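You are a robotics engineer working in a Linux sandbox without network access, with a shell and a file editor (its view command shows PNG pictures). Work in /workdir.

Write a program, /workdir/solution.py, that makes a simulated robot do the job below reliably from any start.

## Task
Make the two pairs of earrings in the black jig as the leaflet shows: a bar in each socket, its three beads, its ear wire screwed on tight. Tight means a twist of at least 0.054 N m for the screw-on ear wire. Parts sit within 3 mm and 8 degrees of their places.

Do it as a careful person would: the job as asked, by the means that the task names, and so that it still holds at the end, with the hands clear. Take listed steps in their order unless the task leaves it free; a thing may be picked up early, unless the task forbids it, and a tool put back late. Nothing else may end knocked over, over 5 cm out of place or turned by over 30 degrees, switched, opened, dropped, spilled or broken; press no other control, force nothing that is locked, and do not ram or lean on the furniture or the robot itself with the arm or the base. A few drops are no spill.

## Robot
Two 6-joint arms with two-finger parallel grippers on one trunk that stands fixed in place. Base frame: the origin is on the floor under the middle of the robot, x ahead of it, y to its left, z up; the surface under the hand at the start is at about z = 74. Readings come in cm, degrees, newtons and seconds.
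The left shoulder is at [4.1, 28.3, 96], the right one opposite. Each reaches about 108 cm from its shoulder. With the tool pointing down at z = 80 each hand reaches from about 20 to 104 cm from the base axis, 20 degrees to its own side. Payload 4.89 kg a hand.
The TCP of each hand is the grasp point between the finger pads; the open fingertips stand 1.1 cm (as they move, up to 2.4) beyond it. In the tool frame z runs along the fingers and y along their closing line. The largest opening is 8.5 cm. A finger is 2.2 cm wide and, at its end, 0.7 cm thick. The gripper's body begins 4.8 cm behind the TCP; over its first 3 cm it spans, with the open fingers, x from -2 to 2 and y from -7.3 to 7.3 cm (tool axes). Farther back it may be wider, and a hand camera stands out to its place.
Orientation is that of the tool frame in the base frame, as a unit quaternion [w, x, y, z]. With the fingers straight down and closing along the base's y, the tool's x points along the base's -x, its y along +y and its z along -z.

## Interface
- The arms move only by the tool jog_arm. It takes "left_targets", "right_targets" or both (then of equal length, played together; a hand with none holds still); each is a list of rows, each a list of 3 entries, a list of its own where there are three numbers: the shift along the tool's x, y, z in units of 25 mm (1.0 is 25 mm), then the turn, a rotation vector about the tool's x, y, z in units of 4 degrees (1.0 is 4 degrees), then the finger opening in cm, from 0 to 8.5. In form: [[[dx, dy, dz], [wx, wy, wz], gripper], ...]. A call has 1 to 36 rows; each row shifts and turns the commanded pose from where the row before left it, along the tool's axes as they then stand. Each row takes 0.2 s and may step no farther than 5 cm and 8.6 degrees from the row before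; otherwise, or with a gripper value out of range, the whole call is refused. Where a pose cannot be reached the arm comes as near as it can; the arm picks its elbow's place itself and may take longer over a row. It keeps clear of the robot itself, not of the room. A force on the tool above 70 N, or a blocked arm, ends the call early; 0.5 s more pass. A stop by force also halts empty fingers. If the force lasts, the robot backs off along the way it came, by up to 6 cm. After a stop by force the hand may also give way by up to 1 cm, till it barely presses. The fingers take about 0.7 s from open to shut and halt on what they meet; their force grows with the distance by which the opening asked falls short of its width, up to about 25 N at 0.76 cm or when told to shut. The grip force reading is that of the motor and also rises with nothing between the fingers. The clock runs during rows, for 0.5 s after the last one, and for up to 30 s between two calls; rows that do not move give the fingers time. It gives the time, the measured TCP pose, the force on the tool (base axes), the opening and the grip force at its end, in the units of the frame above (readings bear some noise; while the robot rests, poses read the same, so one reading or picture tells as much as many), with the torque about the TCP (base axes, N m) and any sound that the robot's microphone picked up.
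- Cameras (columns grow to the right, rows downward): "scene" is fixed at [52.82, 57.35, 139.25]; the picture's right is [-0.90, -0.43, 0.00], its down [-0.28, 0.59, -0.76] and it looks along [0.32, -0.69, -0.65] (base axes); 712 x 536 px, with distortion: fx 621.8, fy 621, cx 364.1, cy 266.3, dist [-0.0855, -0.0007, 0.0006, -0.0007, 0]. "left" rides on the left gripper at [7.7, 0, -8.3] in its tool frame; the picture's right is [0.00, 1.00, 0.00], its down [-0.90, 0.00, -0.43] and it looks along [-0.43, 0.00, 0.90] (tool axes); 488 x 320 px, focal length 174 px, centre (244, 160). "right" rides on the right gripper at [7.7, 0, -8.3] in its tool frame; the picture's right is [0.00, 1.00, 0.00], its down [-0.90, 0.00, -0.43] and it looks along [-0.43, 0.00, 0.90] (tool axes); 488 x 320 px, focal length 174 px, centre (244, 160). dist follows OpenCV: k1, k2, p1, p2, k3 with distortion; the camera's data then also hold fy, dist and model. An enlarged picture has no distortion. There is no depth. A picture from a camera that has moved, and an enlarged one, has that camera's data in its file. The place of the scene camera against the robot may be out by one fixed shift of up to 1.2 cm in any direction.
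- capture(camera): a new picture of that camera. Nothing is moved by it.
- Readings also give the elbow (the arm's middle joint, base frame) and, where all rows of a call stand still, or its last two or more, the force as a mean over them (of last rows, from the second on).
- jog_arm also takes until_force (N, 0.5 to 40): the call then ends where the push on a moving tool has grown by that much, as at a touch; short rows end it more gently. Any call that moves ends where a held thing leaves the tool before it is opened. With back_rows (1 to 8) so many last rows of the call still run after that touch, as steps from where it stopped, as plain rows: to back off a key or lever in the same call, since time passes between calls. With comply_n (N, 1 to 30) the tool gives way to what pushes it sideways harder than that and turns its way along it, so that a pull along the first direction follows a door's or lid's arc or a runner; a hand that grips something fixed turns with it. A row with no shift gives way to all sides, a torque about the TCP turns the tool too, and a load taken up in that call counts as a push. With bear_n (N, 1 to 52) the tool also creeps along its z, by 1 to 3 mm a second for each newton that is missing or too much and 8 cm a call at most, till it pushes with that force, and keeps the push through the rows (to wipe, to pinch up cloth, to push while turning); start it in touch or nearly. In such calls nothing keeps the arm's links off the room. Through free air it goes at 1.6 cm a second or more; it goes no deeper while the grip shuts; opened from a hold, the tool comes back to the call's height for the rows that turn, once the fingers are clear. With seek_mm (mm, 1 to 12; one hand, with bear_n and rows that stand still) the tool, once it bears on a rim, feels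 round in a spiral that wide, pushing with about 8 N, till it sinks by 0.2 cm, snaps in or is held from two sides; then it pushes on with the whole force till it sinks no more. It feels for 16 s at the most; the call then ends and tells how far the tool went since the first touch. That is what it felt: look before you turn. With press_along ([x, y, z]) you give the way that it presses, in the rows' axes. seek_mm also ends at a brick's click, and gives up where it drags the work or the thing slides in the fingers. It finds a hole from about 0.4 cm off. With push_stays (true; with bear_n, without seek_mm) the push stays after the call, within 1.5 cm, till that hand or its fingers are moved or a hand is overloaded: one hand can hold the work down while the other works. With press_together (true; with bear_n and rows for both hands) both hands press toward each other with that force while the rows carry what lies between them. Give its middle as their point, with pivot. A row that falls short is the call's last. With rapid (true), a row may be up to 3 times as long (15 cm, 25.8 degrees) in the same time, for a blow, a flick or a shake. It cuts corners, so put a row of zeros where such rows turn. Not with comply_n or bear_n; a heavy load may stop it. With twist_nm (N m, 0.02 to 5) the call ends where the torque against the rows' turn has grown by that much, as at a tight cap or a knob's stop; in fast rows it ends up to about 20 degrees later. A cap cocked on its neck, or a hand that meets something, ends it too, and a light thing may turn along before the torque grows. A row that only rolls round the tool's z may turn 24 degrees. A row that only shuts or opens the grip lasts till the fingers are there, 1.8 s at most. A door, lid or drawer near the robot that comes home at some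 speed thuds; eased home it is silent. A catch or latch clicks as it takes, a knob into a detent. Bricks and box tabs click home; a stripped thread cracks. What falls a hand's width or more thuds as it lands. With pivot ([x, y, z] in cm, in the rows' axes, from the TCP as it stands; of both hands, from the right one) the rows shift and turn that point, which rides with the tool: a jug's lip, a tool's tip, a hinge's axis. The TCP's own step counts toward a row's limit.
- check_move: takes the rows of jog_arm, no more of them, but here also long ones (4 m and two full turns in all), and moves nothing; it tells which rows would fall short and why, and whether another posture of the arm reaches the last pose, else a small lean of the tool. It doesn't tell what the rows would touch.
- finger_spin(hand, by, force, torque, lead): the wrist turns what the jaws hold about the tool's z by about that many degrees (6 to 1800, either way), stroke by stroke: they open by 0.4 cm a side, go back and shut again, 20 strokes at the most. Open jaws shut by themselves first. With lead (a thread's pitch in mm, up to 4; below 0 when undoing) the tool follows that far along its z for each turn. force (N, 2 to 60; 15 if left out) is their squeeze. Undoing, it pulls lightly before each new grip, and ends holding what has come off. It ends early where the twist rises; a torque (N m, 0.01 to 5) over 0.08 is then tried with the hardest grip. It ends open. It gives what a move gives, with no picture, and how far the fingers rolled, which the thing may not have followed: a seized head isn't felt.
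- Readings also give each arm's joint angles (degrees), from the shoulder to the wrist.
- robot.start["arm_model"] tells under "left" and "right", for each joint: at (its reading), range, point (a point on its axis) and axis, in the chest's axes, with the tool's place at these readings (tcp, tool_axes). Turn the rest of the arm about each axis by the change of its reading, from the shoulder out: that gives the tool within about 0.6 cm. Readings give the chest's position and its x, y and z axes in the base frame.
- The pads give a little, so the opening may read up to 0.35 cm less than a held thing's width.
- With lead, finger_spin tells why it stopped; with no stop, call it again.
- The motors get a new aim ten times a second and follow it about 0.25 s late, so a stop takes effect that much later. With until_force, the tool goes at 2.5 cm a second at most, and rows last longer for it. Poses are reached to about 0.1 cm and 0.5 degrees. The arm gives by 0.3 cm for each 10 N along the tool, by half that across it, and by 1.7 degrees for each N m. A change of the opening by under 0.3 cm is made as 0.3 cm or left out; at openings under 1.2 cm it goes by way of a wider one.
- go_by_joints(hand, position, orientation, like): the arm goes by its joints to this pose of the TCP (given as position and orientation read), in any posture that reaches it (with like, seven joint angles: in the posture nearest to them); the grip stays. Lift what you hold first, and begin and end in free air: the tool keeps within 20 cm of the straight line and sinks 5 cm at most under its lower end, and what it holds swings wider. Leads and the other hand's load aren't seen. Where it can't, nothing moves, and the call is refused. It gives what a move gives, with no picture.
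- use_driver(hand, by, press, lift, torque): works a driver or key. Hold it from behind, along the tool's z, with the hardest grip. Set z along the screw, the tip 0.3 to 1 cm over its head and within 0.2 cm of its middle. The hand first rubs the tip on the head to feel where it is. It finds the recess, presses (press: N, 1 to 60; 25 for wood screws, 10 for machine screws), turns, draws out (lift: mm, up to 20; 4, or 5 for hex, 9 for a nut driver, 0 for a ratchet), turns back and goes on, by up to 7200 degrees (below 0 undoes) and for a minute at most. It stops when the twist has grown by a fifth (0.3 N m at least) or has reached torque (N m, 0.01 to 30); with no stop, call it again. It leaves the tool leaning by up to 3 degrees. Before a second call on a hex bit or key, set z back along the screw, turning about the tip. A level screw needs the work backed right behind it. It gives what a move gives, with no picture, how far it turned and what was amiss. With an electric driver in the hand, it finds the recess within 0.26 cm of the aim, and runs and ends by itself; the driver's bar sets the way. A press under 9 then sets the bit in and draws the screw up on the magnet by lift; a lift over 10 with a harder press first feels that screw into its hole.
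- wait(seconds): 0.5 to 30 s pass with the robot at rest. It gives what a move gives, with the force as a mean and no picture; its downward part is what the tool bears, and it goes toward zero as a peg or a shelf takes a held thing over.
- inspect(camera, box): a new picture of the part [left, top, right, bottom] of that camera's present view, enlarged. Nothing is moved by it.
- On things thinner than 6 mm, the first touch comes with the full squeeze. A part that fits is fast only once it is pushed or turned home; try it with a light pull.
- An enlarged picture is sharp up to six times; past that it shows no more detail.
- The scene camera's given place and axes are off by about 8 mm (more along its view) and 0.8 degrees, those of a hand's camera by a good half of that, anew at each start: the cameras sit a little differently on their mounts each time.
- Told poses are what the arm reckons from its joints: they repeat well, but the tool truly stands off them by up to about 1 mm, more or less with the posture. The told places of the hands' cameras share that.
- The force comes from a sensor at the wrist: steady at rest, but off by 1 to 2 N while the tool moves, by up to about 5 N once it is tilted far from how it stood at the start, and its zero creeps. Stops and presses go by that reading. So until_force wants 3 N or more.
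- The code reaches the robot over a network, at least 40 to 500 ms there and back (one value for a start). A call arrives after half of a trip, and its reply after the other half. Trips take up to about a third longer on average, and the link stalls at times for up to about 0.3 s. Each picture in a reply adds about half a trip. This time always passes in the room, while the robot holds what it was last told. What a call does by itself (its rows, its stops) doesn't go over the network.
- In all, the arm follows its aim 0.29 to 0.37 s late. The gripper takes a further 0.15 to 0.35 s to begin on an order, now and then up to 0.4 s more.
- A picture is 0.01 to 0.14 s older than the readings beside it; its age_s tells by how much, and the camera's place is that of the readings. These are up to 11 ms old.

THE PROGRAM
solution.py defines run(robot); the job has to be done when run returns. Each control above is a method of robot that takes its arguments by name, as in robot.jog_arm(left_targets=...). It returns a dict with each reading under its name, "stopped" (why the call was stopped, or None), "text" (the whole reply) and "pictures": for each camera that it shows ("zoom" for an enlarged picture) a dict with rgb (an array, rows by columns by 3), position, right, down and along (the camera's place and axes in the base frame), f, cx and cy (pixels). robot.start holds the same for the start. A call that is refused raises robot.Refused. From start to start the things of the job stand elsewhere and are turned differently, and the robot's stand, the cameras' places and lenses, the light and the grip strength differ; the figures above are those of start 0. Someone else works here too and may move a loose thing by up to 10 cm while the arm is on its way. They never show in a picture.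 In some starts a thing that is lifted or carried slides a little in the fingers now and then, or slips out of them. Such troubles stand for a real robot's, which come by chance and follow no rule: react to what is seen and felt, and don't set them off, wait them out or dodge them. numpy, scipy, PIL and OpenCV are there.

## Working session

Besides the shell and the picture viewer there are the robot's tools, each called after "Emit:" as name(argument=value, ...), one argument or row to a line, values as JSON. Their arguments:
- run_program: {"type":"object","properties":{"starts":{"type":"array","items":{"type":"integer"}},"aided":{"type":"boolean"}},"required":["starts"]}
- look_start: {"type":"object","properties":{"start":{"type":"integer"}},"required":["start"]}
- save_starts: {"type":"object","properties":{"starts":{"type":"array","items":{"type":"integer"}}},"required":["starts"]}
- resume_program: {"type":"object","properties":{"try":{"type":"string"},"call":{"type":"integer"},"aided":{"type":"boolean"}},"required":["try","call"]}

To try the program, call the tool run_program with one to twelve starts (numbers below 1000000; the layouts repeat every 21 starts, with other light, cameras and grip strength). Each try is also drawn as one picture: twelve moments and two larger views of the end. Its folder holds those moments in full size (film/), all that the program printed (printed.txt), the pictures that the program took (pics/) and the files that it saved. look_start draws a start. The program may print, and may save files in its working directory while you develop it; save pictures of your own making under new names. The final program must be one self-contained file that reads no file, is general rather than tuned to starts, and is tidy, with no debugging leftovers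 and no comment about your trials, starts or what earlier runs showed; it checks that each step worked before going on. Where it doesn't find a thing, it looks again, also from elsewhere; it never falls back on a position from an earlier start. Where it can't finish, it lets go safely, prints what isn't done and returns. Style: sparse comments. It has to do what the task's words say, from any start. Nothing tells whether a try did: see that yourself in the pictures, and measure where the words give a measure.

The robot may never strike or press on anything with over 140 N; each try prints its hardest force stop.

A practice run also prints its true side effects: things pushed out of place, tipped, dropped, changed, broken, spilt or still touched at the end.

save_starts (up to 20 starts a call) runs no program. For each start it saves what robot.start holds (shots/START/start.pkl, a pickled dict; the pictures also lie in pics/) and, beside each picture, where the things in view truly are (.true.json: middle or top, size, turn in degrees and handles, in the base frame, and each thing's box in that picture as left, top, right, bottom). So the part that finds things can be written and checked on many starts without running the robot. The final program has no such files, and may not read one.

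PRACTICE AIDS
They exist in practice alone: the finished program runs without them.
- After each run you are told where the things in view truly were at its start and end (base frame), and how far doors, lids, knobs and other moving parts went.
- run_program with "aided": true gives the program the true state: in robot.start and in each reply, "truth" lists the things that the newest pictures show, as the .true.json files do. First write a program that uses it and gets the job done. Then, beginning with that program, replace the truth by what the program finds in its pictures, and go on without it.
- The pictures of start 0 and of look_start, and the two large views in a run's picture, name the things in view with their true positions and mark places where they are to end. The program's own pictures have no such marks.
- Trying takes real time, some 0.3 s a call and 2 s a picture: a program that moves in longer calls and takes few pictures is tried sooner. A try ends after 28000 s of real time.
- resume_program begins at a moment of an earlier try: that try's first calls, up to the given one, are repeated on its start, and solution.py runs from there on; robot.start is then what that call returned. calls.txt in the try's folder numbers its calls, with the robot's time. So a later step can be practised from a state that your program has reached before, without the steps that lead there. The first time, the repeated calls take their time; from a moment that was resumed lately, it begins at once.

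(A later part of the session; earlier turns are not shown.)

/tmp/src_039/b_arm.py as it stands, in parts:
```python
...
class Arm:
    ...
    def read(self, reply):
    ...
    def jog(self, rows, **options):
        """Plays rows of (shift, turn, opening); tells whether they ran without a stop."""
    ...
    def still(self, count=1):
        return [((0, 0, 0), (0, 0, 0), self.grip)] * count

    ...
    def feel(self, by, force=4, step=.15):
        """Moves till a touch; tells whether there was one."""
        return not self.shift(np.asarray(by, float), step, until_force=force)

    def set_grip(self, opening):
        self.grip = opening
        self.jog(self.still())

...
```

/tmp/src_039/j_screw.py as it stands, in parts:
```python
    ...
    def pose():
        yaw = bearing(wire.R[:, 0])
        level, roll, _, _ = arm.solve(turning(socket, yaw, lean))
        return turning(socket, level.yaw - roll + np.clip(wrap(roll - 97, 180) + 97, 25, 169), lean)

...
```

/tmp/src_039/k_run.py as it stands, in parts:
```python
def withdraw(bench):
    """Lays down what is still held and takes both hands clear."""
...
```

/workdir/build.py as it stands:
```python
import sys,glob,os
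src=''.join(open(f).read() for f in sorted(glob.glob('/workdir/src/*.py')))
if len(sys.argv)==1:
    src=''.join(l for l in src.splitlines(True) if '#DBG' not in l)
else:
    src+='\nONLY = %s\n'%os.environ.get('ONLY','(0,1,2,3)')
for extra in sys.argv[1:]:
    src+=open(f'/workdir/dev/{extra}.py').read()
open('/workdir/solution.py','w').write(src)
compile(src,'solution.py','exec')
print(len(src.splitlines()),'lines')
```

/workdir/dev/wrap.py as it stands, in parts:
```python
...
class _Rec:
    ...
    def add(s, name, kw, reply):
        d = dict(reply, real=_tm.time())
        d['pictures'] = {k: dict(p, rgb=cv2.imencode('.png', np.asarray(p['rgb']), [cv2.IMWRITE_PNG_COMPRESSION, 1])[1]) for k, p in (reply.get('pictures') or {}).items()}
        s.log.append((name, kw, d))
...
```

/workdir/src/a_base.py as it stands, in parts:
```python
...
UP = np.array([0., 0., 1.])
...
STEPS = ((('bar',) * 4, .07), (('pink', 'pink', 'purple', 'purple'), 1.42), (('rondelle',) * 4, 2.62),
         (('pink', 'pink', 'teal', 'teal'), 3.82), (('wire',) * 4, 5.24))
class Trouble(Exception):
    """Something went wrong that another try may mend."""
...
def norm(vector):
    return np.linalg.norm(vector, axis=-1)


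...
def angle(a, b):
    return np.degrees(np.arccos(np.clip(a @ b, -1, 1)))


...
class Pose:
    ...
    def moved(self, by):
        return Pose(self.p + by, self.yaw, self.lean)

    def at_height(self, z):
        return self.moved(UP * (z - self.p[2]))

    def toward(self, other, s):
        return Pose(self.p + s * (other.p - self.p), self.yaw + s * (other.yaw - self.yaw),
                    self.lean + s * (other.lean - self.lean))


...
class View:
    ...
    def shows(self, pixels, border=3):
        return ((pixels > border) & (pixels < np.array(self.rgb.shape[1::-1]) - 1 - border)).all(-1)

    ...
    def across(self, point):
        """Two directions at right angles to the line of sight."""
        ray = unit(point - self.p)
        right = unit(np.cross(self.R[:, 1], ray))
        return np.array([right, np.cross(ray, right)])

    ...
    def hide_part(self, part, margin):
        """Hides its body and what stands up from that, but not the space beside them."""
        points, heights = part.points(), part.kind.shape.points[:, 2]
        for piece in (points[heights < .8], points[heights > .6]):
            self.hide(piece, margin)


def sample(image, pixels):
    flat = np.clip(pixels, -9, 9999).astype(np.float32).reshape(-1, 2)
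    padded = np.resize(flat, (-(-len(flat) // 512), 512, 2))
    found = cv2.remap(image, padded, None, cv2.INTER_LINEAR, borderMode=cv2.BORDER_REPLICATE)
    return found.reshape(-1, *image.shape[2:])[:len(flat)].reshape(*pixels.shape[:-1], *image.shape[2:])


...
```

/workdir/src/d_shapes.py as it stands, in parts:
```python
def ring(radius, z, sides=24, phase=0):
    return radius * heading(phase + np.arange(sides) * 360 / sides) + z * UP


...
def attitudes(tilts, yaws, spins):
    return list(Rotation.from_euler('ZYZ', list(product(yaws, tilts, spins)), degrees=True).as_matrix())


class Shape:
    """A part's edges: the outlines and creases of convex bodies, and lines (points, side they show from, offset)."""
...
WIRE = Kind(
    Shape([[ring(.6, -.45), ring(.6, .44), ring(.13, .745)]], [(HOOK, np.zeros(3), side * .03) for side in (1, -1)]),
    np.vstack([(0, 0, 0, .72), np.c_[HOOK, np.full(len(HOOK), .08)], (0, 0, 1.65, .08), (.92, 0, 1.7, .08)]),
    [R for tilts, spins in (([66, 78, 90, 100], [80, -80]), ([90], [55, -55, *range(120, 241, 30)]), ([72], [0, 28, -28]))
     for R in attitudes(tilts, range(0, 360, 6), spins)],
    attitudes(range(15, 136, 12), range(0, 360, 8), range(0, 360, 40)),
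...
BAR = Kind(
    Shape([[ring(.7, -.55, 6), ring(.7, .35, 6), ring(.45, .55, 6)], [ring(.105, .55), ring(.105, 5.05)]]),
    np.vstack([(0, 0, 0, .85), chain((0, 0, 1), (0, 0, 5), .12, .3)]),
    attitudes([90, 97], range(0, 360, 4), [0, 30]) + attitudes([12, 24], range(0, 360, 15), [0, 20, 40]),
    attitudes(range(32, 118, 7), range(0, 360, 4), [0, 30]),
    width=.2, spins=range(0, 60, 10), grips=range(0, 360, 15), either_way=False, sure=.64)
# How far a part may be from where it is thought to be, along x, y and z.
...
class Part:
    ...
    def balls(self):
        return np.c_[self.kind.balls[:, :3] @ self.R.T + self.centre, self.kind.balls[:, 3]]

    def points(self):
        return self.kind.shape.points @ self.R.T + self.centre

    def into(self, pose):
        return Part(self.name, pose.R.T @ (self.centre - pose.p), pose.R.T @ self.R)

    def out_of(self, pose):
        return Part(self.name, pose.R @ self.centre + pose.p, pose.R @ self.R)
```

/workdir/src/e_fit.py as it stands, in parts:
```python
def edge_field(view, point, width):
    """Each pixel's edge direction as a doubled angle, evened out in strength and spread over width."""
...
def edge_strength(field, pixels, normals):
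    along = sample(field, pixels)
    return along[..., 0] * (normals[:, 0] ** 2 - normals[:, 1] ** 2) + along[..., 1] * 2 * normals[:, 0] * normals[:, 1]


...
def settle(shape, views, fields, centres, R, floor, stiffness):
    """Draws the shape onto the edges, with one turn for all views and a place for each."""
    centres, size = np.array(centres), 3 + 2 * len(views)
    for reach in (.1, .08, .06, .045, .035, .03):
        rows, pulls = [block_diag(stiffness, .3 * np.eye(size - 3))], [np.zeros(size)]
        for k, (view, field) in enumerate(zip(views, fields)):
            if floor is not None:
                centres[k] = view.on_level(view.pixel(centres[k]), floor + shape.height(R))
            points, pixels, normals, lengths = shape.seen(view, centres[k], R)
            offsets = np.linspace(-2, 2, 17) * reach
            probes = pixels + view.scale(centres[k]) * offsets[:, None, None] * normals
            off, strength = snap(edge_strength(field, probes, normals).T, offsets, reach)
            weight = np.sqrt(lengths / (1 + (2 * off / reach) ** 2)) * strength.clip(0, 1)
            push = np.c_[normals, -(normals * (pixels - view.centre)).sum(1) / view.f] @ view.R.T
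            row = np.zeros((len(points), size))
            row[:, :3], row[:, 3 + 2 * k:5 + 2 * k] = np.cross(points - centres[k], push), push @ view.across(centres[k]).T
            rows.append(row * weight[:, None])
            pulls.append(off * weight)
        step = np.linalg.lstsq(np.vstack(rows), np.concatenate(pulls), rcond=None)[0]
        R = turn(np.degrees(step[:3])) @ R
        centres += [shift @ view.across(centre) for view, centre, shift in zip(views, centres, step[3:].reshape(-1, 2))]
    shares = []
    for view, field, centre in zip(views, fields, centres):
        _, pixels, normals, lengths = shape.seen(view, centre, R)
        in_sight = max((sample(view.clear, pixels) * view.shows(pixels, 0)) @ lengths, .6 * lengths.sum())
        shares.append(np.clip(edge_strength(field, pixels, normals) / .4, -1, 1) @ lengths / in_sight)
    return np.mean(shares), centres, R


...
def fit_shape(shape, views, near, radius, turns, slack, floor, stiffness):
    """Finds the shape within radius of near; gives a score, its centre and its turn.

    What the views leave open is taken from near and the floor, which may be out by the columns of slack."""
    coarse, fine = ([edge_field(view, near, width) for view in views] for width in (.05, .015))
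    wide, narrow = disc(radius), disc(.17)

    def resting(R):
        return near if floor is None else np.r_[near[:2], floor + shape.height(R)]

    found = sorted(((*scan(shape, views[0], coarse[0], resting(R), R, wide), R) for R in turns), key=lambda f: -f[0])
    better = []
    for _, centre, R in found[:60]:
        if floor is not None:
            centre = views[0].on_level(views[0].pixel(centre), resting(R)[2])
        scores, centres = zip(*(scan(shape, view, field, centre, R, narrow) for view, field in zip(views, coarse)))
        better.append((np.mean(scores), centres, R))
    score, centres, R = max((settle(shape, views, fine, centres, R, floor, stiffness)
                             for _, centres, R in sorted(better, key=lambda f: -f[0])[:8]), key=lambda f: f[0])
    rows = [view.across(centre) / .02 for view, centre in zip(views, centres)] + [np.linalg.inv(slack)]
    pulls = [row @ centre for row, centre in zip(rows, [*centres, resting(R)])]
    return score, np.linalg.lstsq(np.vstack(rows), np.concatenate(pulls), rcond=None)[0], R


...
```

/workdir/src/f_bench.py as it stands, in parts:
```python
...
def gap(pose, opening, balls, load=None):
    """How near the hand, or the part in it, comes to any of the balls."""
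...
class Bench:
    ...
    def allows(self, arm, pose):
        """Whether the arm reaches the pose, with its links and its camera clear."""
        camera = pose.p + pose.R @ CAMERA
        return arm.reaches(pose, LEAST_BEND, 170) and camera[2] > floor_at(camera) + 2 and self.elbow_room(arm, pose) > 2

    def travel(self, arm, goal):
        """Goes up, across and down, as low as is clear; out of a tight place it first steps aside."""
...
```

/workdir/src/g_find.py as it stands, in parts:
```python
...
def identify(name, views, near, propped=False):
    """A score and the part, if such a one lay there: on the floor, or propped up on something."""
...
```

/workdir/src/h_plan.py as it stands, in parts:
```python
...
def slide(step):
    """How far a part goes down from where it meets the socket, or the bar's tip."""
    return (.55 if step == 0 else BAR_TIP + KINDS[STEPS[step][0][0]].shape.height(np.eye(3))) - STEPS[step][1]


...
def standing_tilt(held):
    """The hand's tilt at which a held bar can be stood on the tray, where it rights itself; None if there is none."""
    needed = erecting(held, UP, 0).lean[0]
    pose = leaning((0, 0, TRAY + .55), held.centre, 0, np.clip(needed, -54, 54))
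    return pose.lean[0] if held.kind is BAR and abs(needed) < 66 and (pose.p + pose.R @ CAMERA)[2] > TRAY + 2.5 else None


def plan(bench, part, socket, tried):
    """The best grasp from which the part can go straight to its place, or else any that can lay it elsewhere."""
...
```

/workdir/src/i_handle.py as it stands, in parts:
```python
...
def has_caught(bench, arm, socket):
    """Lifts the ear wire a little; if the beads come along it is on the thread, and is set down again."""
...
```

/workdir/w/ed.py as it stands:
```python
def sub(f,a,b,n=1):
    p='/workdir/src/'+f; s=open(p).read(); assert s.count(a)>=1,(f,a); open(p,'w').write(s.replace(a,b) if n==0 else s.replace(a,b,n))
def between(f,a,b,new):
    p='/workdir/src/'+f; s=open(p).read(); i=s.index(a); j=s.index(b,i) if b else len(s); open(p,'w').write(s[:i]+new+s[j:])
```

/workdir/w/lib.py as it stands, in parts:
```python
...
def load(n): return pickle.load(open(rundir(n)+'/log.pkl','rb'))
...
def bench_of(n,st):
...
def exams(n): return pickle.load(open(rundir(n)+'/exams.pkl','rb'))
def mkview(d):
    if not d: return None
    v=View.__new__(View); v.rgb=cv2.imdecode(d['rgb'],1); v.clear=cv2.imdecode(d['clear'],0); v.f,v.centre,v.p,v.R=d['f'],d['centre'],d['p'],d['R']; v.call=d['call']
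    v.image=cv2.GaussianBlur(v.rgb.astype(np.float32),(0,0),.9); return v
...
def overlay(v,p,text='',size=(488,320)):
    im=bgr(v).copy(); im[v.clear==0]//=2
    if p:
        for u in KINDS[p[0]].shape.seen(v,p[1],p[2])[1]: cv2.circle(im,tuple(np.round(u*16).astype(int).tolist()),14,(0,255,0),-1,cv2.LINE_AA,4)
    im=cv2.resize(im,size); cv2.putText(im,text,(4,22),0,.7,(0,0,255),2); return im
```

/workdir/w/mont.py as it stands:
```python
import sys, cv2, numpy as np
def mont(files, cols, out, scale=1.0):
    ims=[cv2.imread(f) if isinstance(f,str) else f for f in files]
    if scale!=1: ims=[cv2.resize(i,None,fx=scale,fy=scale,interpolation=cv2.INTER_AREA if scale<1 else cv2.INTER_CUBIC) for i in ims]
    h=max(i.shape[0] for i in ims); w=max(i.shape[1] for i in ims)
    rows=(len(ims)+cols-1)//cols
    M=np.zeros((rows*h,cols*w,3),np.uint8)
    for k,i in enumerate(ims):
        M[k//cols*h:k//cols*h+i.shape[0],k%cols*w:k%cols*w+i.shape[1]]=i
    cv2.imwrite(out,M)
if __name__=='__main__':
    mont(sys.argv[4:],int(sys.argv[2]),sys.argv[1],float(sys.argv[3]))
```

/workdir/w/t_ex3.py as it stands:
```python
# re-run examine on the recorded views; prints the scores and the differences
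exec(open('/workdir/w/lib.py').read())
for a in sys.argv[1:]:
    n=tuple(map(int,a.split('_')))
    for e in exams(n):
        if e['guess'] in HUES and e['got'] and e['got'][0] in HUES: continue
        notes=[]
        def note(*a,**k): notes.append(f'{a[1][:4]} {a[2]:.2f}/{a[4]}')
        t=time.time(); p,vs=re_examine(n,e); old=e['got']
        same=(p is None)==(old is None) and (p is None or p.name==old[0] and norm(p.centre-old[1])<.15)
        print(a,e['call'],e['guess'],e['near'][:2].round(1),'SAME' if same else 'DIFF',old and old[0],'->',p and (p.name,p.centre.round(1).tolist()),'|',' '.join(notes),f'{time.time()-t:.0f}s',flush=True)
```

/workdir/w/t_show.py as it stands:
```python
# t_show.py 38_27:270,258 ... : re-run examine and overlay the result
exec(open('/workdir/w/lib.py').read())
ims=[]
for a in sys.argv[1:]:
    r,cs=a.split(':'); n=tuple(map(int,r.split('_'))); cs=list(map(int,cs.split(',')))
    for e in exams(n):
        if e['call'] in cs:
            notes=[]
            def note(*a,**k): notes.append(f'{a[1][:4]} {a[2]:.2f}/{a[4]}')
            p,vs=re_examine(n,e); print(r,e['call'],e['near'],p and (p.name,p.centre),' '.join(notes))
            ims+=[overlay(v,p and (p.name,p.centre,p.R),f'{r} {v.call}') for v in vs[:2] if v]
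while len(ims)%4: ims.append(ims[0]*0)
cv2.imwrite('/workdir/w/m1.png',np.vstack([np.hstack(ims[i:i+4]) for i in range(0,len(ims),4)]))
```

View /workdir/w/m1.png

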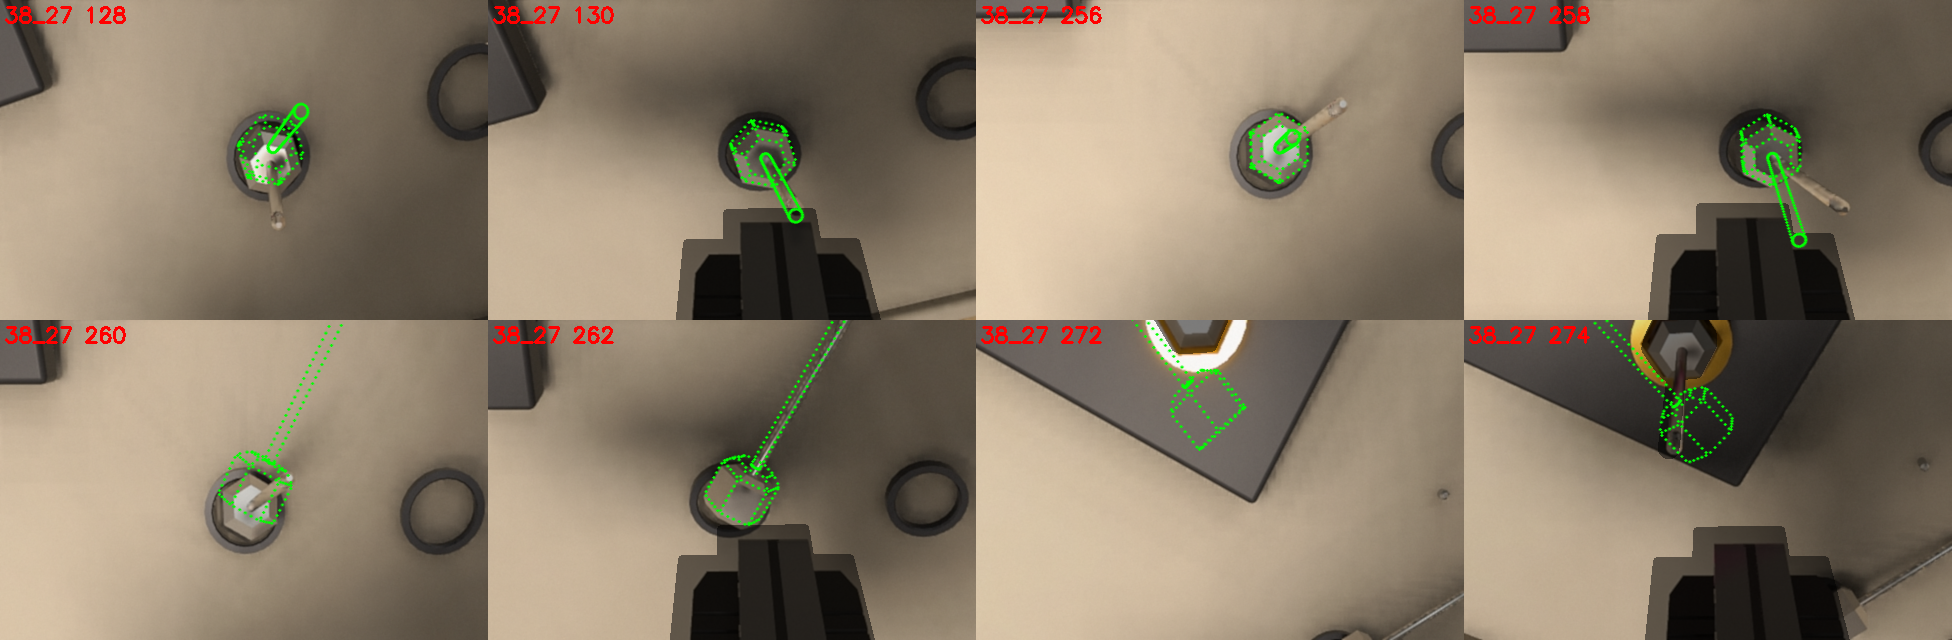

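```bash
cd /workdir && python3 - <<'EOF'
exec(open('/workdir/w/ed.py').read())
sub('e_fit.py','''        in_sight = max((sample(view.clear, pixels) * view.shows(pixels, 0)) @ lengths, .6 * lengths.sum())
        shares.append(np.clip(edge_strength(field, pixels, normals) / .4, -1, 1) @ lengths / in_sight)
    return np.mean(shares), centres, R
''','''        in_sight = sample(view.clear, pixels) * view.shows(pixels, 0) * lengths
        shares.append(np.clip(edge_strength(field, pixels, normals) / .4, -1, 1) @ in_sight / max(in_sight.sum(), .6 * lengths.sum()))
    return np.mean(shares), centres, R
''')
sub('e_fit.py','''    score, centres, R = max((settle(shape, views, fine, centres, R, floor, stiffness)
                             for _, centres, R in sorted(better, key=lambda f: -f[0])[:8]), key=lambda f: f[0])
    rows = [view.across(centre) / .02 for view, centre in zip(views, centres)] + [np.linalg.inv(slack)]
    pulls = [row @ centre for row, centre in zip(rows, [*centres, resting(R)])]
    return score, np.linalg.lstsq(np.vstack(rows), np.concatenate(pulls), rcond=None)[0], R
''','''    fits = []
    for _, centres, R in sorted(better, key=lambda f: -f[0])[:8]:
        score, centres, R = settle(shape, views, fine, centres, R, floor, stiffness)
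        rows = [view.across(centre) / .02 for view, centre in zip(views, centres)] + [np.linalg.inv(slack)]
        pulls = [row @ centre for row, centre in zip(rows, [*centres, resting(R)])]
        centre = np.linalg.lstsq(np.vstack(rows), np.concatenate(pulls), rcond=None)[0]
        discord = max(norm(view.across(own) @ (centre - own)) for view, own in zip(views, centres)) * (len(views) > 1)
        fits.append((score - 2 * max(discord - .08, 0), centre, R))
    return max(fits, key=lambda f: f[0])
''')
EOF
(timeout 560 python3 w/t_ex3.py 39_60 39_49 2>&1 | cut -c1-200 > /tmp/a.log &); timeout 560 python3 w/t_ex3.py 39_54 38_27 2>&1 | cut -c1-200 | grep -v "SAME None" ; cat /tmp/a.log
```

```text
39_54 43 None [ -3.5 -19.6] SAME wire -> ('wire', [-2.7, -19.8, -1.1]) | rond 0.61/93 wire 0.81/87 5s
39_54 51 None [-15.2 -10.7] SAME rondelle -> ('rondelle', [-14.9, -10.8, -1.3]) | rond 0.93/0 0s
39_54 57 None [ -8.7 -12.2] SAME wire -> ('wire', [-9.3, -11.8, -1.1]) | rond 0.65/45 wire 0.88/89 4s
39_54 69 None [-12.7  11.6] SAME rondelle -> ('rondelle', [-13.2, 11.8, -1.3]) | rond 0.93/0 0s
39_54 73 None [-5.5 11.8] SAME rondelle -> ('rondelle', [-5.3, 12.2, -1.3]) | rond 0.94/0 0s
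39_54 81 None [-12.8  21.8] SAME rondelle -> ('rondelle', [-12.3, 21.4, -1.3]) | rond 0.91/0 0s
39_54 87 None [-4.5 26. ] SAME wire -> ('wire', [-4.3, 25.2, -1.2]) | wire 0.76/90 4s
39_54 94 None [ 7.4 28.3] SAME wire -> ('wire', [7.4, 28.1, -1.9]) | wire 0.86/86 3s
39_54 98 bar [ 5.5 18.1] SAME bar -> ('bar', [5.5, 18.1, -1.1]) | bar 0.75/0 2s
39_54 120 bar [ 5.5 13.5] SAME bar -> ('bar', [5.5, 13.5, -1.1]) | bar 0.66/0 2s
39_54 133 bar [ 5.5 13.5] SAME bar -> ('bar', [5.6, 13.3, -0.9]) | bar 0.80/22 2s
39_54 152 bar [-12.   0.] SAME bar -> ('bar', [-12.3, -0.9, -1.1]) | bar 0.65/94 2s
39_54 164 bar [-12.3  -1. ] SAME bar -> ('bar', [-12.7, -0.9, -1.1]) | bar 0.79/95 3s
39_54 179 bar [-9.4 -3. ] SAME bar -> ('bar', [-9.4, -3.1, -1.1]) | bar 0.85/96 3s
39_54 194 bar [-9.5 -3. ] SAME bar -> ('bar', [-9.5, -3.0, -1.0]) | bar 0.78/97 2s
39_54 223 bar [-12.   -5.9] SAME bar -> ('bar', [-11.9, -6.0, -1.0]) | bar 0.78/97 2s
39_54 252 bar [-11.9  -6. ] SAME bar -> ('bar', [-11.9, -6.1, -1.1]) | bar 0.75/96 2s
39_54 268 bar [-9.5 -3.1] SAME bar -> ('bar', [-9.5, -3.1, -1.0]) | bar 0.78/97 2s
39_54 296 bar [-11.9  -6. ] SAME bar -> ('bar', [-11.9, -6.0, -1.1]) | bar 0.77/96 2s
39_54 312 bar [-9.6 -3. ] SAME bar -> ('bar', [-9.6, -3.1, -1.1]) | bar 0.79/96 2s
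39_54 327 bar [-9.5 -3. ] SAME bar -> ('bar', [-9.5, -3.0, -1.1]) | bar 0.80/97 3s
39_54 355 bar [-11.9  -6.1] SAME bar -> ('bar', [-11.9, -6.1, -1.0]) | bar 0.76/97 2s
39_54 374 bar [-12.  -6.] SAME bar -> ('bar', [-12.0, -6.1, -1.0]) | bar 0.85/96 2s
38_27 43 None [-14.2 -25.3] SAME rondelle -> ('rondelle', [-14.0, -25.1, -1.3]) | rond 0.96/0 0s
38_27 49 None [-13.7 -11.8] SAME wire -> ('wire', [-13.3, -11.9, -1.1]) | rond 0.69/88 wire 0.78/89 4s
38_27 53 None [-12.5  -2.9] SAME rondelle -> ('rondelle', [-12.2, -2.8, -1.3]) | rond 0.74/0 wire 0.50/0 rond 0.84/13 4s
38_27 61 None [-15.3  -7.2] SAME wire -> ('wire', [-14.9, -7.2, -1.1]) | rond 0.60/52 wire 0.73/91 4s
38_27 65 None [-16.4 -15.9] SAME wire -> ('wire', [-15.9, -16.0, -1.1]) | rond 0.64/91 wire 0.79/88 4s
38_27 73 None [  1.7 -10.8] SAME wire -> ('wire', [1.6, -10.7, -1.1]) | rond 0.64/91 wire 0.82/88 4s
38_27 88 None [-8.4 21.2] SAME rondelle -> ('rondelle', [-8.2, 20.9, -1.3]) | rond 0.83/0 0s
38_27 92 None [-1.6 28.5] SAME rondelle -> ('rondelle', [-1.5, 28.6, -2.1]) | rond 0.95/0 0s
38_27 96 bar [ 5.5 18.1] SAME bar -> ('bar', [5.4, 18.1, -1.2]) | bar 0.75/0 3s
38_27 114 bar [ 5.5 13.5] SAME bar -> ('bar', [5.5, 13.5, -1.1]) | bar 0.75/0 3s
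38_27 126 bar [ 5.5 13.5] DIFF None -> ('bar', [5.2, 13.6, -1.0]) | bar 0.59/0 rond 0.51/0 wire 0.58/0 bar 0.40/114 bar 0.73/17 23s
38_27 163 bar [  5.5 -13.5] SAME bar -> ('bar', [5.5, -13.5, -1.2]) | bar 0.73/0 2s
38_27 181 bar [  5.5 -18.1] SAME bar -> ('bar', [5.6, -18.1, -1.1]) | bar 0.76/0 2s
38_27 211 None [  2.7 -16. ] SAME wire -> ('wire', [3.0, -16.6, -1.1]) | bar 0.40/87 rond 0.61/90 wire 0.73/88 5s
38_27 254 None [ 5.5 12.9] DIFF None -> ('bar', [5.2, 13.7, -1.0]) | bar 0.66/12 2s
38_27 258 None [ 4.7 14.1] DIFF wire -> ('bar', [4.8, 13.8, -0.9]) | bar 0.50/13 rond 0.47/0 wire 0.58/73 bar 0.54/117 bar 0.67/94 16s
38_27 266 None [ 4.6 17.6] DIFF rondelle -> None | bar 0.39/0 rond 0.69/0 wire 0.57/0 bar 0.37/106 15s
38_27 270 None [2.2 9. ] DIFF wire -> None | bead 0.09/0 bar 0.44/90 rond 0.43/94 wire 0.52/91 bar 0.39/111 bead 0.12/0 bar 0.42/96 rond 0.42/92 wire 0.39/70 bar 0.39/90 33s
39_60 43 None [-14.2 -22.4] SAME wire -> ('wire', [-13.9, -21.8, -1.1]) | rond 0.66/89 wire 0.83/88 4s
39_60 49 None [-13.4  -2.2] SAME rondelle -> ('rondelle', [-13.2, -2.0, -1.3]) | rond 0.88/0 0s
39_60 53 None [-14.2 -16.5] SAME rondelle -> ('rondelle', [-13.9, -16.8, -1.3]) | rond 0.90/0 0s
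39_60 57 None [-16.5  -5.4] SAME wire -> ('wire', [-15.9, -5.3, -1.1]) | rond 0.40/0 wire 0.84/89 4s
39_60 74 None [-12.6  27.9] SAME rondelle -> ('rondelle', [-12.3, 28.0, -2.1]) | rond 0.99/0 0s
39_60 80 None [-8.7 24. ] SAME rondelle -> ('rondelle', [-8.7, 23.9, -1.3]) | rond 0.87/0 0s
39_60 84 None [-2.8 20.9] SAME wire -> ('wire', [-2.6, 20.5, -1.1]) | wire 0.82/89 4s
39_60 88 None [-4.4 27.8] SAME wire -> ('wire', [-3.5, 27.8, -1.8]) | wire 0.80/73 7s
39_60 92 bar [ 5.5 18.1] SAME bar -> ('bar', [5.5, 18.1, -1.1]) | bar 0.79/0 3s
39_60 104 bar [ 5.5 18.1] SAME None -> None | bar 0.31/0 rond 0.69/29 wire 0.48/0 bar 0.33/93 21s
39_60 137 bar [ 5.5 13.5] SAME bar -> ('bar', [5.5, 13.5, -1.1]) | bar 0.81/0 2s
39_60 156 bar [  5.5 -13.5] SAME bar -> ('bar', [5.5, -13.5, -1.2]) | bar 0.75/0 2s
39_60 177 bar [  5.5 -18.1] SAME bar -> ('bar', [5.5, -18.1, -1.1]) | bar 0.77/0 2s
39_60 213 None [  5.9 -13.8] SAME None -> None | bar 0.37/12 rond 0.64/0 wire 0.58/0 bar 0.31/94 bar 0.35/0 rond 0.70/0 wire 0.40/0 bar 0.30/115 32s
39_60 221 None [  5.3 -17.2] SAME None -> None | bar 0.32/0 rond 0.63/0 wire 0.38/0 bar 0.32/87 16s
39_60 225 None [  5.7 -18.6] SAME None -> None | bar 0.34/0 rond 0.68/0 wire 0.47/0 bar 0.33/99 15s
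39_60 232 None [ 4.7 18. ] SAME None -> None | bar 0.39/11 rond 0.70/0 wire 0.57/0 bar 0.32/96 bar 0.33/0 rond 0.63/0 wire 0.40/0 bar 0.30/115 31s
39_60 240 None [ 4.9 13.9] SAME None -> None | bar 0.37/10 rond 0.73/0 wire 0.56/0 bar 0.34/97 bar 0.32/0 rond 0.60/0 wire 0.40/0 bar 0.33/110 31s
39_60 248 None [ 5.9 13. ] SAME None -> None | bar 0.33/0 rond 0.66/0 wire 0.47/0 bar 0.35/97 14s
39_60 252 None [0.9 8. ] DIFF bar -> None | bead 0.31/88 bar 0.54/105 rond 0.56/92 wire 0.51/86 bar 0.64/117 14s
39_60 256 None [2.  7.7] SAME None -> None | bead 0.30/89 rond 0.48/89 wire 0.47/0 4s
39_49 71 None [  0.2 -19. ] SAME wire -> ('wire', [0.0, -18.6, -1.1]) | rond 0.68/93 wire 0.80/87 3s
39_49 81 None [-13.8  -7.5] SAME wire -> ('wire', [-13.3, -7.0, -1.1]) | rond 0.60/46 wire 0.84/89 3s
39_49 85 None [-14.9 -14.8] SAME rondelle -> ('rondelle', [-14.5, -14.9, -1.3]) | rond 0.90/0 0s
39_49 91 None [ -8.7 -13.3] SAME None -> None | rond 0.43/0 wire 0.35/0 3s
39_49 102 None [-7.8  8.9] SAME rondelle -> ('rondelle', [-7.7, 9.1, -1.3]) | rond 0.83/0 0s
39_49 106 None [-11.1  17.1] SAME rondelle -> ('rondelle', [-11.1, 17.7, -1.3]) | rond 0.85/0 0s
39_49 110 None [-12.1   4.6] SAME wire -> ('wire', [-12.2, 4.4, -1.1]) | rond 0.56/47 wire 0.81/91 3s
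39_49 116 None [-16.2   7.1] SAME wire -> ('wire', [-15.8, 7.0, -1.1]) | rond 0.61/93 wire 0.79/88 3s
39_49 129 None [-10.1  -5.4] SAME rondelle -> ('rondelle', [-10.2, -5.1, -1.4]) | rond 0.83/0 0s
39_49 133 bar [ 5.5 18.1] SAME bar -> ('bar', [5.4, 18.1, -1.2]) | bar 0.79/0 2s
39_49 152 bar [ 5.5 13.5] SAME bar -> ('bar', [5.4, 13.5, -1.1]) | bar 0.76/0 2s
39_49 170 bar [  5.5 -13.5] SAME bar -> ('bar', [5.6, -13.5, -1.1]) | bar 0.77/0 2s
39_49 189 bar [  5.5 -18.1] SAME bar -> ('bar', [5.6, -18.1, -1.1]) | bar 0.72/0 2s
39_49 524 wire [-9.5 -3.1] SAME wire -> ('wire', [-9.5, -3.1, -1.2]) | wire 0.75/87 3s
39_49 704 wire [-9.6  3. ] SAME wire -> ('wire', [-9.7, 3.2, -1.1]) | wire 0.82/88 3s
39_49 742 wire [-9.6  3.2] SAME None -> None | wire 0.08/0 rond 0.10/0 3s
39_49 779 None [-2.2 -6. ] DIFF wire -> ('wire', [-1.4, -6.2, 0.5]) | bead 0.30/52 wire 0.71/82 7s
39_49 794 None [-2.1 -5.8] DIFF None -> ('wire', [-1.3, -5.9, 0.3]) | bead 0.31/92 wire 0.60/101 rond 0.60/89 wire 0.85/114 16s
39_49 800 None [  5.8 -18.5] SAME None -> None | wire 0.63/0 rond 0.74/28 wire 0.63/26 wire 0.45/0 rond 0.75/39 wire 0.67/27 32s
39_49 808 None [  6.  -13.8] SAME None -> None | wire 0.49/0 rond 0.66/0 wire 0.66/28 16s
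39_49 812 None [  4.7 -17.9] SAME None -> None | wire 0.43/0 rond 0.70/0 wire 0.62
```

```bash
cd /workdir && sleep 100; tail -n +41 /tmp/a.log; python3 w/t_show.py 39_60:252,256 39_49:779,794
```

```text
39_49 808 None [  6.  -13.8] SAME None -> None | wire 0.49/0 rond 0.66/0 wire 0.66/28 16s
39_49 812 None [  4.7 -17.9] SAME None -> None | wire 0.43/0 rond 0.70/0 wire 0.62/25 17s
39_49 816 None [  5.2 -12.8] SAME None -> None | wire 0.46/0 rond 0.70/0 wire 0.59/14 17s
39_49 823 None [ 5.7 13.9] SAME None -> None | wire 0.58/0 rond 0.68/0 wire 0.67/136 wire 0.39/0 rond 0.64/0 wire 0.54/26 31s
39_49 831 None [ 4.9 17.3] SAME None -> None | wire 0.50/0 rond 0.72/0 wire 0.68/26 wire 0.45/0 rond 0.66/0 wire 0.52/17 30s
39_49 839 None [ 5.2 18.5] SAME None -> None | wire 0.47/0 rond 0.62/0 wire 0.61/28 16s
39_49 843 None [-0.9  7.8] SAME None -> None | bead 0.25/0 wire 0.46/97 rond 0.25/0 wire 0.46/98 16s
39_49 854 None [  5.6 -17.7] SAME None -> None | wire 0.57/0 rond 0.78/27 wire 0.66/26 wire 0.42/0 rond 0.67/0 wire 0.66/15 31s
39_49 910 None [  5.7 -17.7] SAME None -> None | wire 0.48/0 rond 0.66/0 wire 0.58/27 16s
39_49 914 None [  6.  -19.1] SAME None -> None | wire 0.47/0 rond 0.64/0 wire 0.64/25 16s
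39_49 926 None [-1.8 -5.7] DIFF None -> ('wire', [-1.3, -5.9, 0.4]) | bead 0.36/52 wire 0.60/101 rond 0.61/83 wire 0.76/113 16s
39_49 936 None [  5.8 -18.6] SAME None -> None | wire 0.48/0 rond 0.69/0 wire 0.68/28 15s
39_49 940 None [  5.3 -12.9] SAME None -> None | wire 0.48/0 rond 0.69/0 wire 0.61/29 16s
39_60 252 [0.9 8.  0.2] None bead 0.31/88 bar 0.54/105 rond 0.56/92 wire 0.51/86 bar 0.64/117
39_60 256 [2.  7.7 0.2] None bead 0.30/89 rond 0.48/89 wire 0.47/0
39_49 779 [-2.2 -6.   0.2] ('wire', array([-1.39, -6.17,  0.48])) bead 0.30/52 wire 0.71/82
39_49 794 [-2.1 -5.8  0.2] ('wire', array([-1.3 , -5.89,  0.26])) bead 0.31/92 wire 0.60/101 rond 0.60/89 wire 0.85/114
```

View /workdir/w/m1.png

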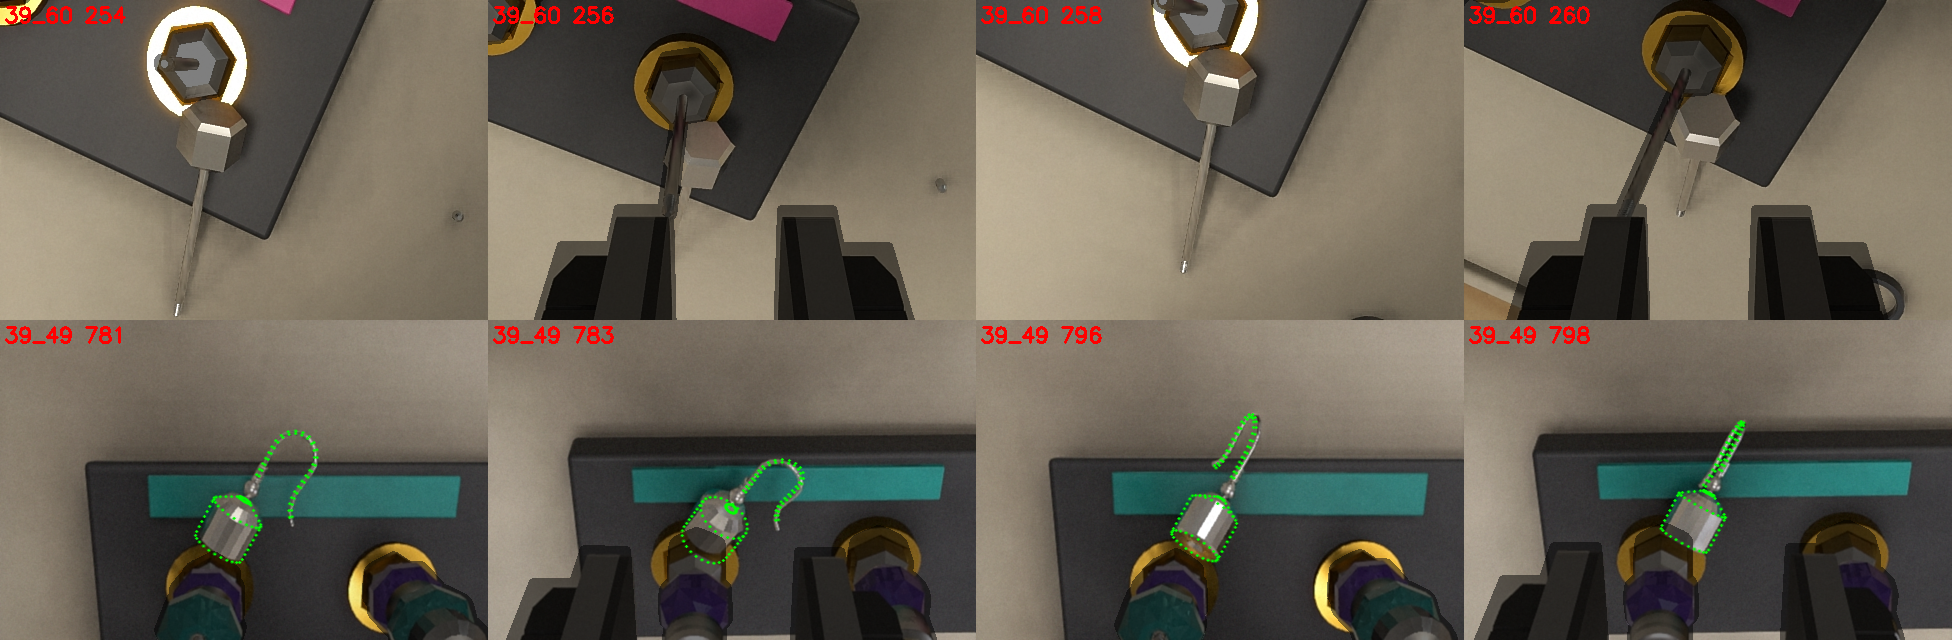

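```bash
cd /workdir && cat > w/t1.py <<'EOF'
exec(open('/workdir/w/lib.py').read())
n=(39,60); ims=[]
for e in exams(n):
    if e['call'] in (252,256):
        b=bench_of(n,e); vs=[mkview(d) for d in e['views']][:2]
        for v,p in product(vs,sum(b.stacks,[])): v.hide_part(p,2)
        s,p=identify('bar',vs,e['near'],True); print(s,p.centre,angle(p.R[:,2],UP),p.points()[:,2].min())
        ims+=[overlay(v,(p.name,p.centre,p.R)) for v in vs]
        b.loose=[p]; b.stacks[0]=b.stacks[0][:1]
        t=time.time(); g=plan(b,p,3,[]); print(g and (g.arm.name,g.cost,g.pose.yaw,g.pose.lean,p.into(g.pose).centre,g.seat),time.time()-t)
        if g: print(standing_tilt(p.into(g.pose)))
cv2.imwrite('w/m1.png',np.hstack(ims))
EOF
python3 w/t1.py; (timeout 300 python3 w/t_rand.py wire 0 40 | tail -8 > /tmp/b.log &) ; timeout 300 python3 w/t_rand.py bar 0 40 | tail; cat /tmp/b.log
```

```text
0.6379235846960485 [1.2  7.43 0.47] 116.71397049122928 -1.8919674163856501
('left', np.float64(7.716737414860764), -117.31565423870465, array([-20.65, -39.98,   0.  ]), array([0.61, 0.07, 2.11]), None) 5.049420356750488
-54.0
0.67150193498578 [1.18 7.45 0.45] 116.7472131439032 -1.9168578699014662
('left', np.float64(7.603084440543806), -117.25338686453703, array([-20.61, -40.  ,   0.  ]), array([0.61, 0.07, 2.11]), None) 4.59337306022644
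-54.0
bar [ 0  2 38]
```

View /workdir/w/m1.png

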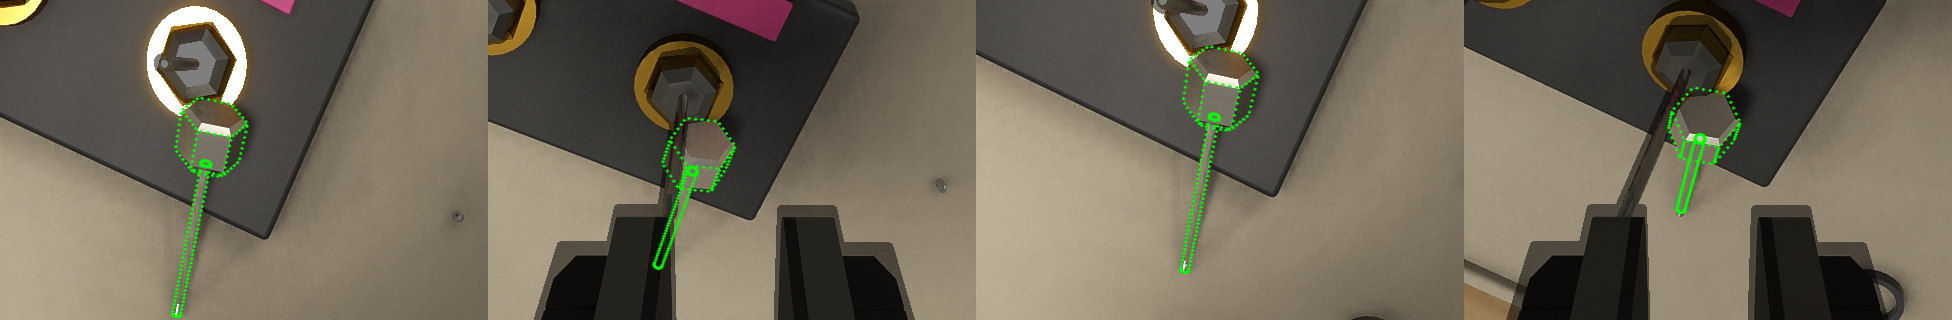

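```bash
cd /workdir && cat /tmp/b.log; cat > w/t1.py <<'EOF'
exec(open('/workdir/w/lib.py').read())
data=[]
for n,cs in (((39,54),(133,152,164,179,194,223,252,268,296,98,120)),((39,60),(252,256,92,137))):
  for e in exams(n):
    if e['call'] in cs:
        b=bench_of(n,e); vs=[mkview(d) for d in e['views']][:2]
        for v,p in product(vs,sum(b.stacks,[])): v.hide_part(p,2)
        s,p=identify('bar',vs,e['near'],e['call'] in (252,256) and n[1]==60); data.append((vs,p,[edge_field(v,p.centre,.015) for v in vs]))
for r0,z0,z1,r1 in [(.7,-.549,.35,.45),(.6,-.45,.35,.45),(.55,-.45,.35,.45),(.55,-.4,.35,.45),(.5,-.4,.35,.45),(.5,-.35,.35,.45),(.45,-.35,.35,.45),(.6,-.4,.35,.45),(.55,-.4,.4,.45),(.55,-.4,.3,.45),(.55,-.4,.35,.4),(.55,-.4,.35,.5)]:
    sh=Shape([[ring(r0,-.55,6),ring(.7,z0,6),ring(.7,z1,6),ring(r1,.55,6)],[ring(.105,.55),ring(.105,5.05)]])
    sc=np.array([settle(sh,vs,f,[p.centre]*2,p.R,None,.15*np.eye(3))[0] for vs,p,f in data]); print(r0,z0,z1,r1,sc.mean().round(3),sc)
EOF
python3 w/t1.py
```

```text
wire [ 0 18 22]
0.7 -0.549 0.35 0.45 0.745 [0.75 0.67 0.8  0.64 0.74 0.85 0.78 0.78 0.75 0.79 0.77 0.78 0.81 0.63 0.62]
0.6 -0.45 0.35 0.45 0.784 [0.75 0.7  0.82 0.74 0.79 0.85 0.82 0.8  0.79 0.8  0.81 0.8  0.82 0.73 0.74]
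0.55 -0.45 0.35 0.45 0.792 [0.75 0.69 0.81 0.76 0.82 0.86 0.83 0.81 0.81 0.81 0.81 0.8  0.82 0.73 0.76]
0.55 -0.4 0.35 0.45 0.79 [0.75 0.69 0.82 0.75 0.82 0.86 0.81 0.8  0.81 0.8  0.81 0.8  0.82 0.72 0.77]
0.5 -0.4 0.35 0.45 0.777 [0.76 0.69 0.82 0.71 0.79 0.86 0.83 0.81 0.82 0.82 0.82 0.8  0.82 0.65 0.67]
0.5 -0.35 0.35 0.45 0.731 [0.75 0.69 0.81 0.58 0.75 0.82 0.75 0.75 0.76 0.75 0.74 0.8  0.82 0.59 0.6 ]
0.45 -0.35 0.35 0.45 0.723 [0.76 0.7  0.81 0.57 0.69 0.81 0.75 0.76 0.75 0.77 0.75 0.8  0.82 0.55 0.58]
0.6 -0.4 0.35 0.45 0.784 [0.76 0.69 0.82 0.75 0.8  0.86 0.8  0.79 0.79 0.79 0.8  0.81 0.82 0.72 0.76]
0.55 -0.4 0.4 0.45 0.795 [0.75 0.7  0.81 0.76 0.82 0.87 0.84 0.81 0.82 0.81 0.83 0.78 0.81 0.74 0.78]
0.55 -0.4 0.3 0.45 0.745 [0.71 0.66 0.81 0.68 0.73 0.8  0.77 0.75 0.75 0.74 0.76 0.79 0.8  0.69 0.75]
0.55 -0.4 0.35 0.4 0.775 [0.74 0.71 0.77 0.74 0.82 0.87 0.81 0.8  0.81 0.81 0.81 0.71 0.71 0.73 0.78]
0.55 -0.4 0.35 0.5 0.76 [0.66 0.65 0.78 0.74 0.8  0.87 0.79 0.77 0.78 0.77 0.79 0.75 0.76 0.72 0.76]
```

```bash
cd /workdir && python3 - <<'EOF'
exec(open('/workdir/w/ed.py').read())
sub('d_shapes.py','Shape([[ring(.7, -.55, 6), ring(.7, .35, 6), ring(.45, .55, 6)], [ring(.105, .55), ring(.105, 5.05)]])','Shape([[ring(.55, -.55, 6), ring(.7, -.42, 6), ring(.7, .38, 6), ring(.45, .55, 6)], [ring(.105, .55), ring(.105, 5.05)]])')
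sub('d_shapes.py','attitudes(range(32, 118, 7), range(0, 360, 4), [0, 30])','attitudes(range(32, 125, 7), range(0, 360, 4), [0, 30])')
sub('d_shapes.py','either_way=False, sure=.64)','either_way=False, sure=.62)')
EOF
cat > dev/exp.py <<'EOF'


# Recovery test: some parts are let fall on the way, once each; nothing is screwed.
_insert, _push_home, _add_part = insert, push_home, add_part
_drops, _rng, _dead = {}, None, set()
def insert(bench, arm, socket, seat, leeway):
    global _rng
    if _rng is None:
        _rng = np.random.default_rng(int(abs(arm.jig.origin.sum()) * 1e5))
        for step, count in ((0, 2), (1, 1), (2, 1), (3, 1), (4, 2)):
            for s in _rng.choice(4, count, replace=False):
                _drops[step, int(s)] = True
    step = len(bench.stacks[socket])
    if _drops.pop((step, socket), False):
        goal = seat.moved((slide(step) + .9) * UP)
        for _ in range(30):
            if _rng.random() < .5:
                pose = goal.moved([_rng.uniform(-3.5, 3.5), _rng.uniform(-3, 3), _rng.uniform(0, 2)])
            else:
                pose = arm.pose.toward(goal, _rng.uniform(.1, .9))
                pose = pose.at_height(_rng.uniform(pose.p[2], max(goal.p[2], arm.p[2]) + 1))
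            if bench.allows(arm, pose) and gap(pose, 3, bench.balls(), arm.load) > .5:
                try:
                    bench.travel(arm, pose)
                except Trouble:
                    continue
                note('FORCED DROP', arm.load.name, socket, arm.load.out_of(arm.pose).centre)
                arm.set_grip(arm.opening + .8)
                arm.jog(arm.still(3))
                arm.set_grip(0)
                raise Trouble('forced')
    return _insert(bench, arm, socket, seat, leeway)

def push_home(bench, arm, socket, seat):
    ok = _push_home(bench, arm, socket, seat)
    if ok and arm.load.kind is WIRE and 0 < arm.p[2] - seat.p[2] < .23:
        if not has_caught(bench, arm, socket):
            arm.feel(-.8 * UP, 4, .08)
    return ok

def finish(bench, socket, quick_strokes):
    bench.tight.add(socket)

def add_part(bench, socket):
    try:
        _add_part(bench, socket)
    except LookupError as e:
        note('GAVE UP', socket, e, [p.centre for p in bench.loose if p.name == STEPS[len(bench.stacks[socket])][0][socket]])
        withdraw(bench)
        _dead.add(socket)
        bench.tight.add(socket)
        if len(_dead) > 1:
            raise
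EOF
python3 build.py exp wrap
```

```text
1684 lines
```

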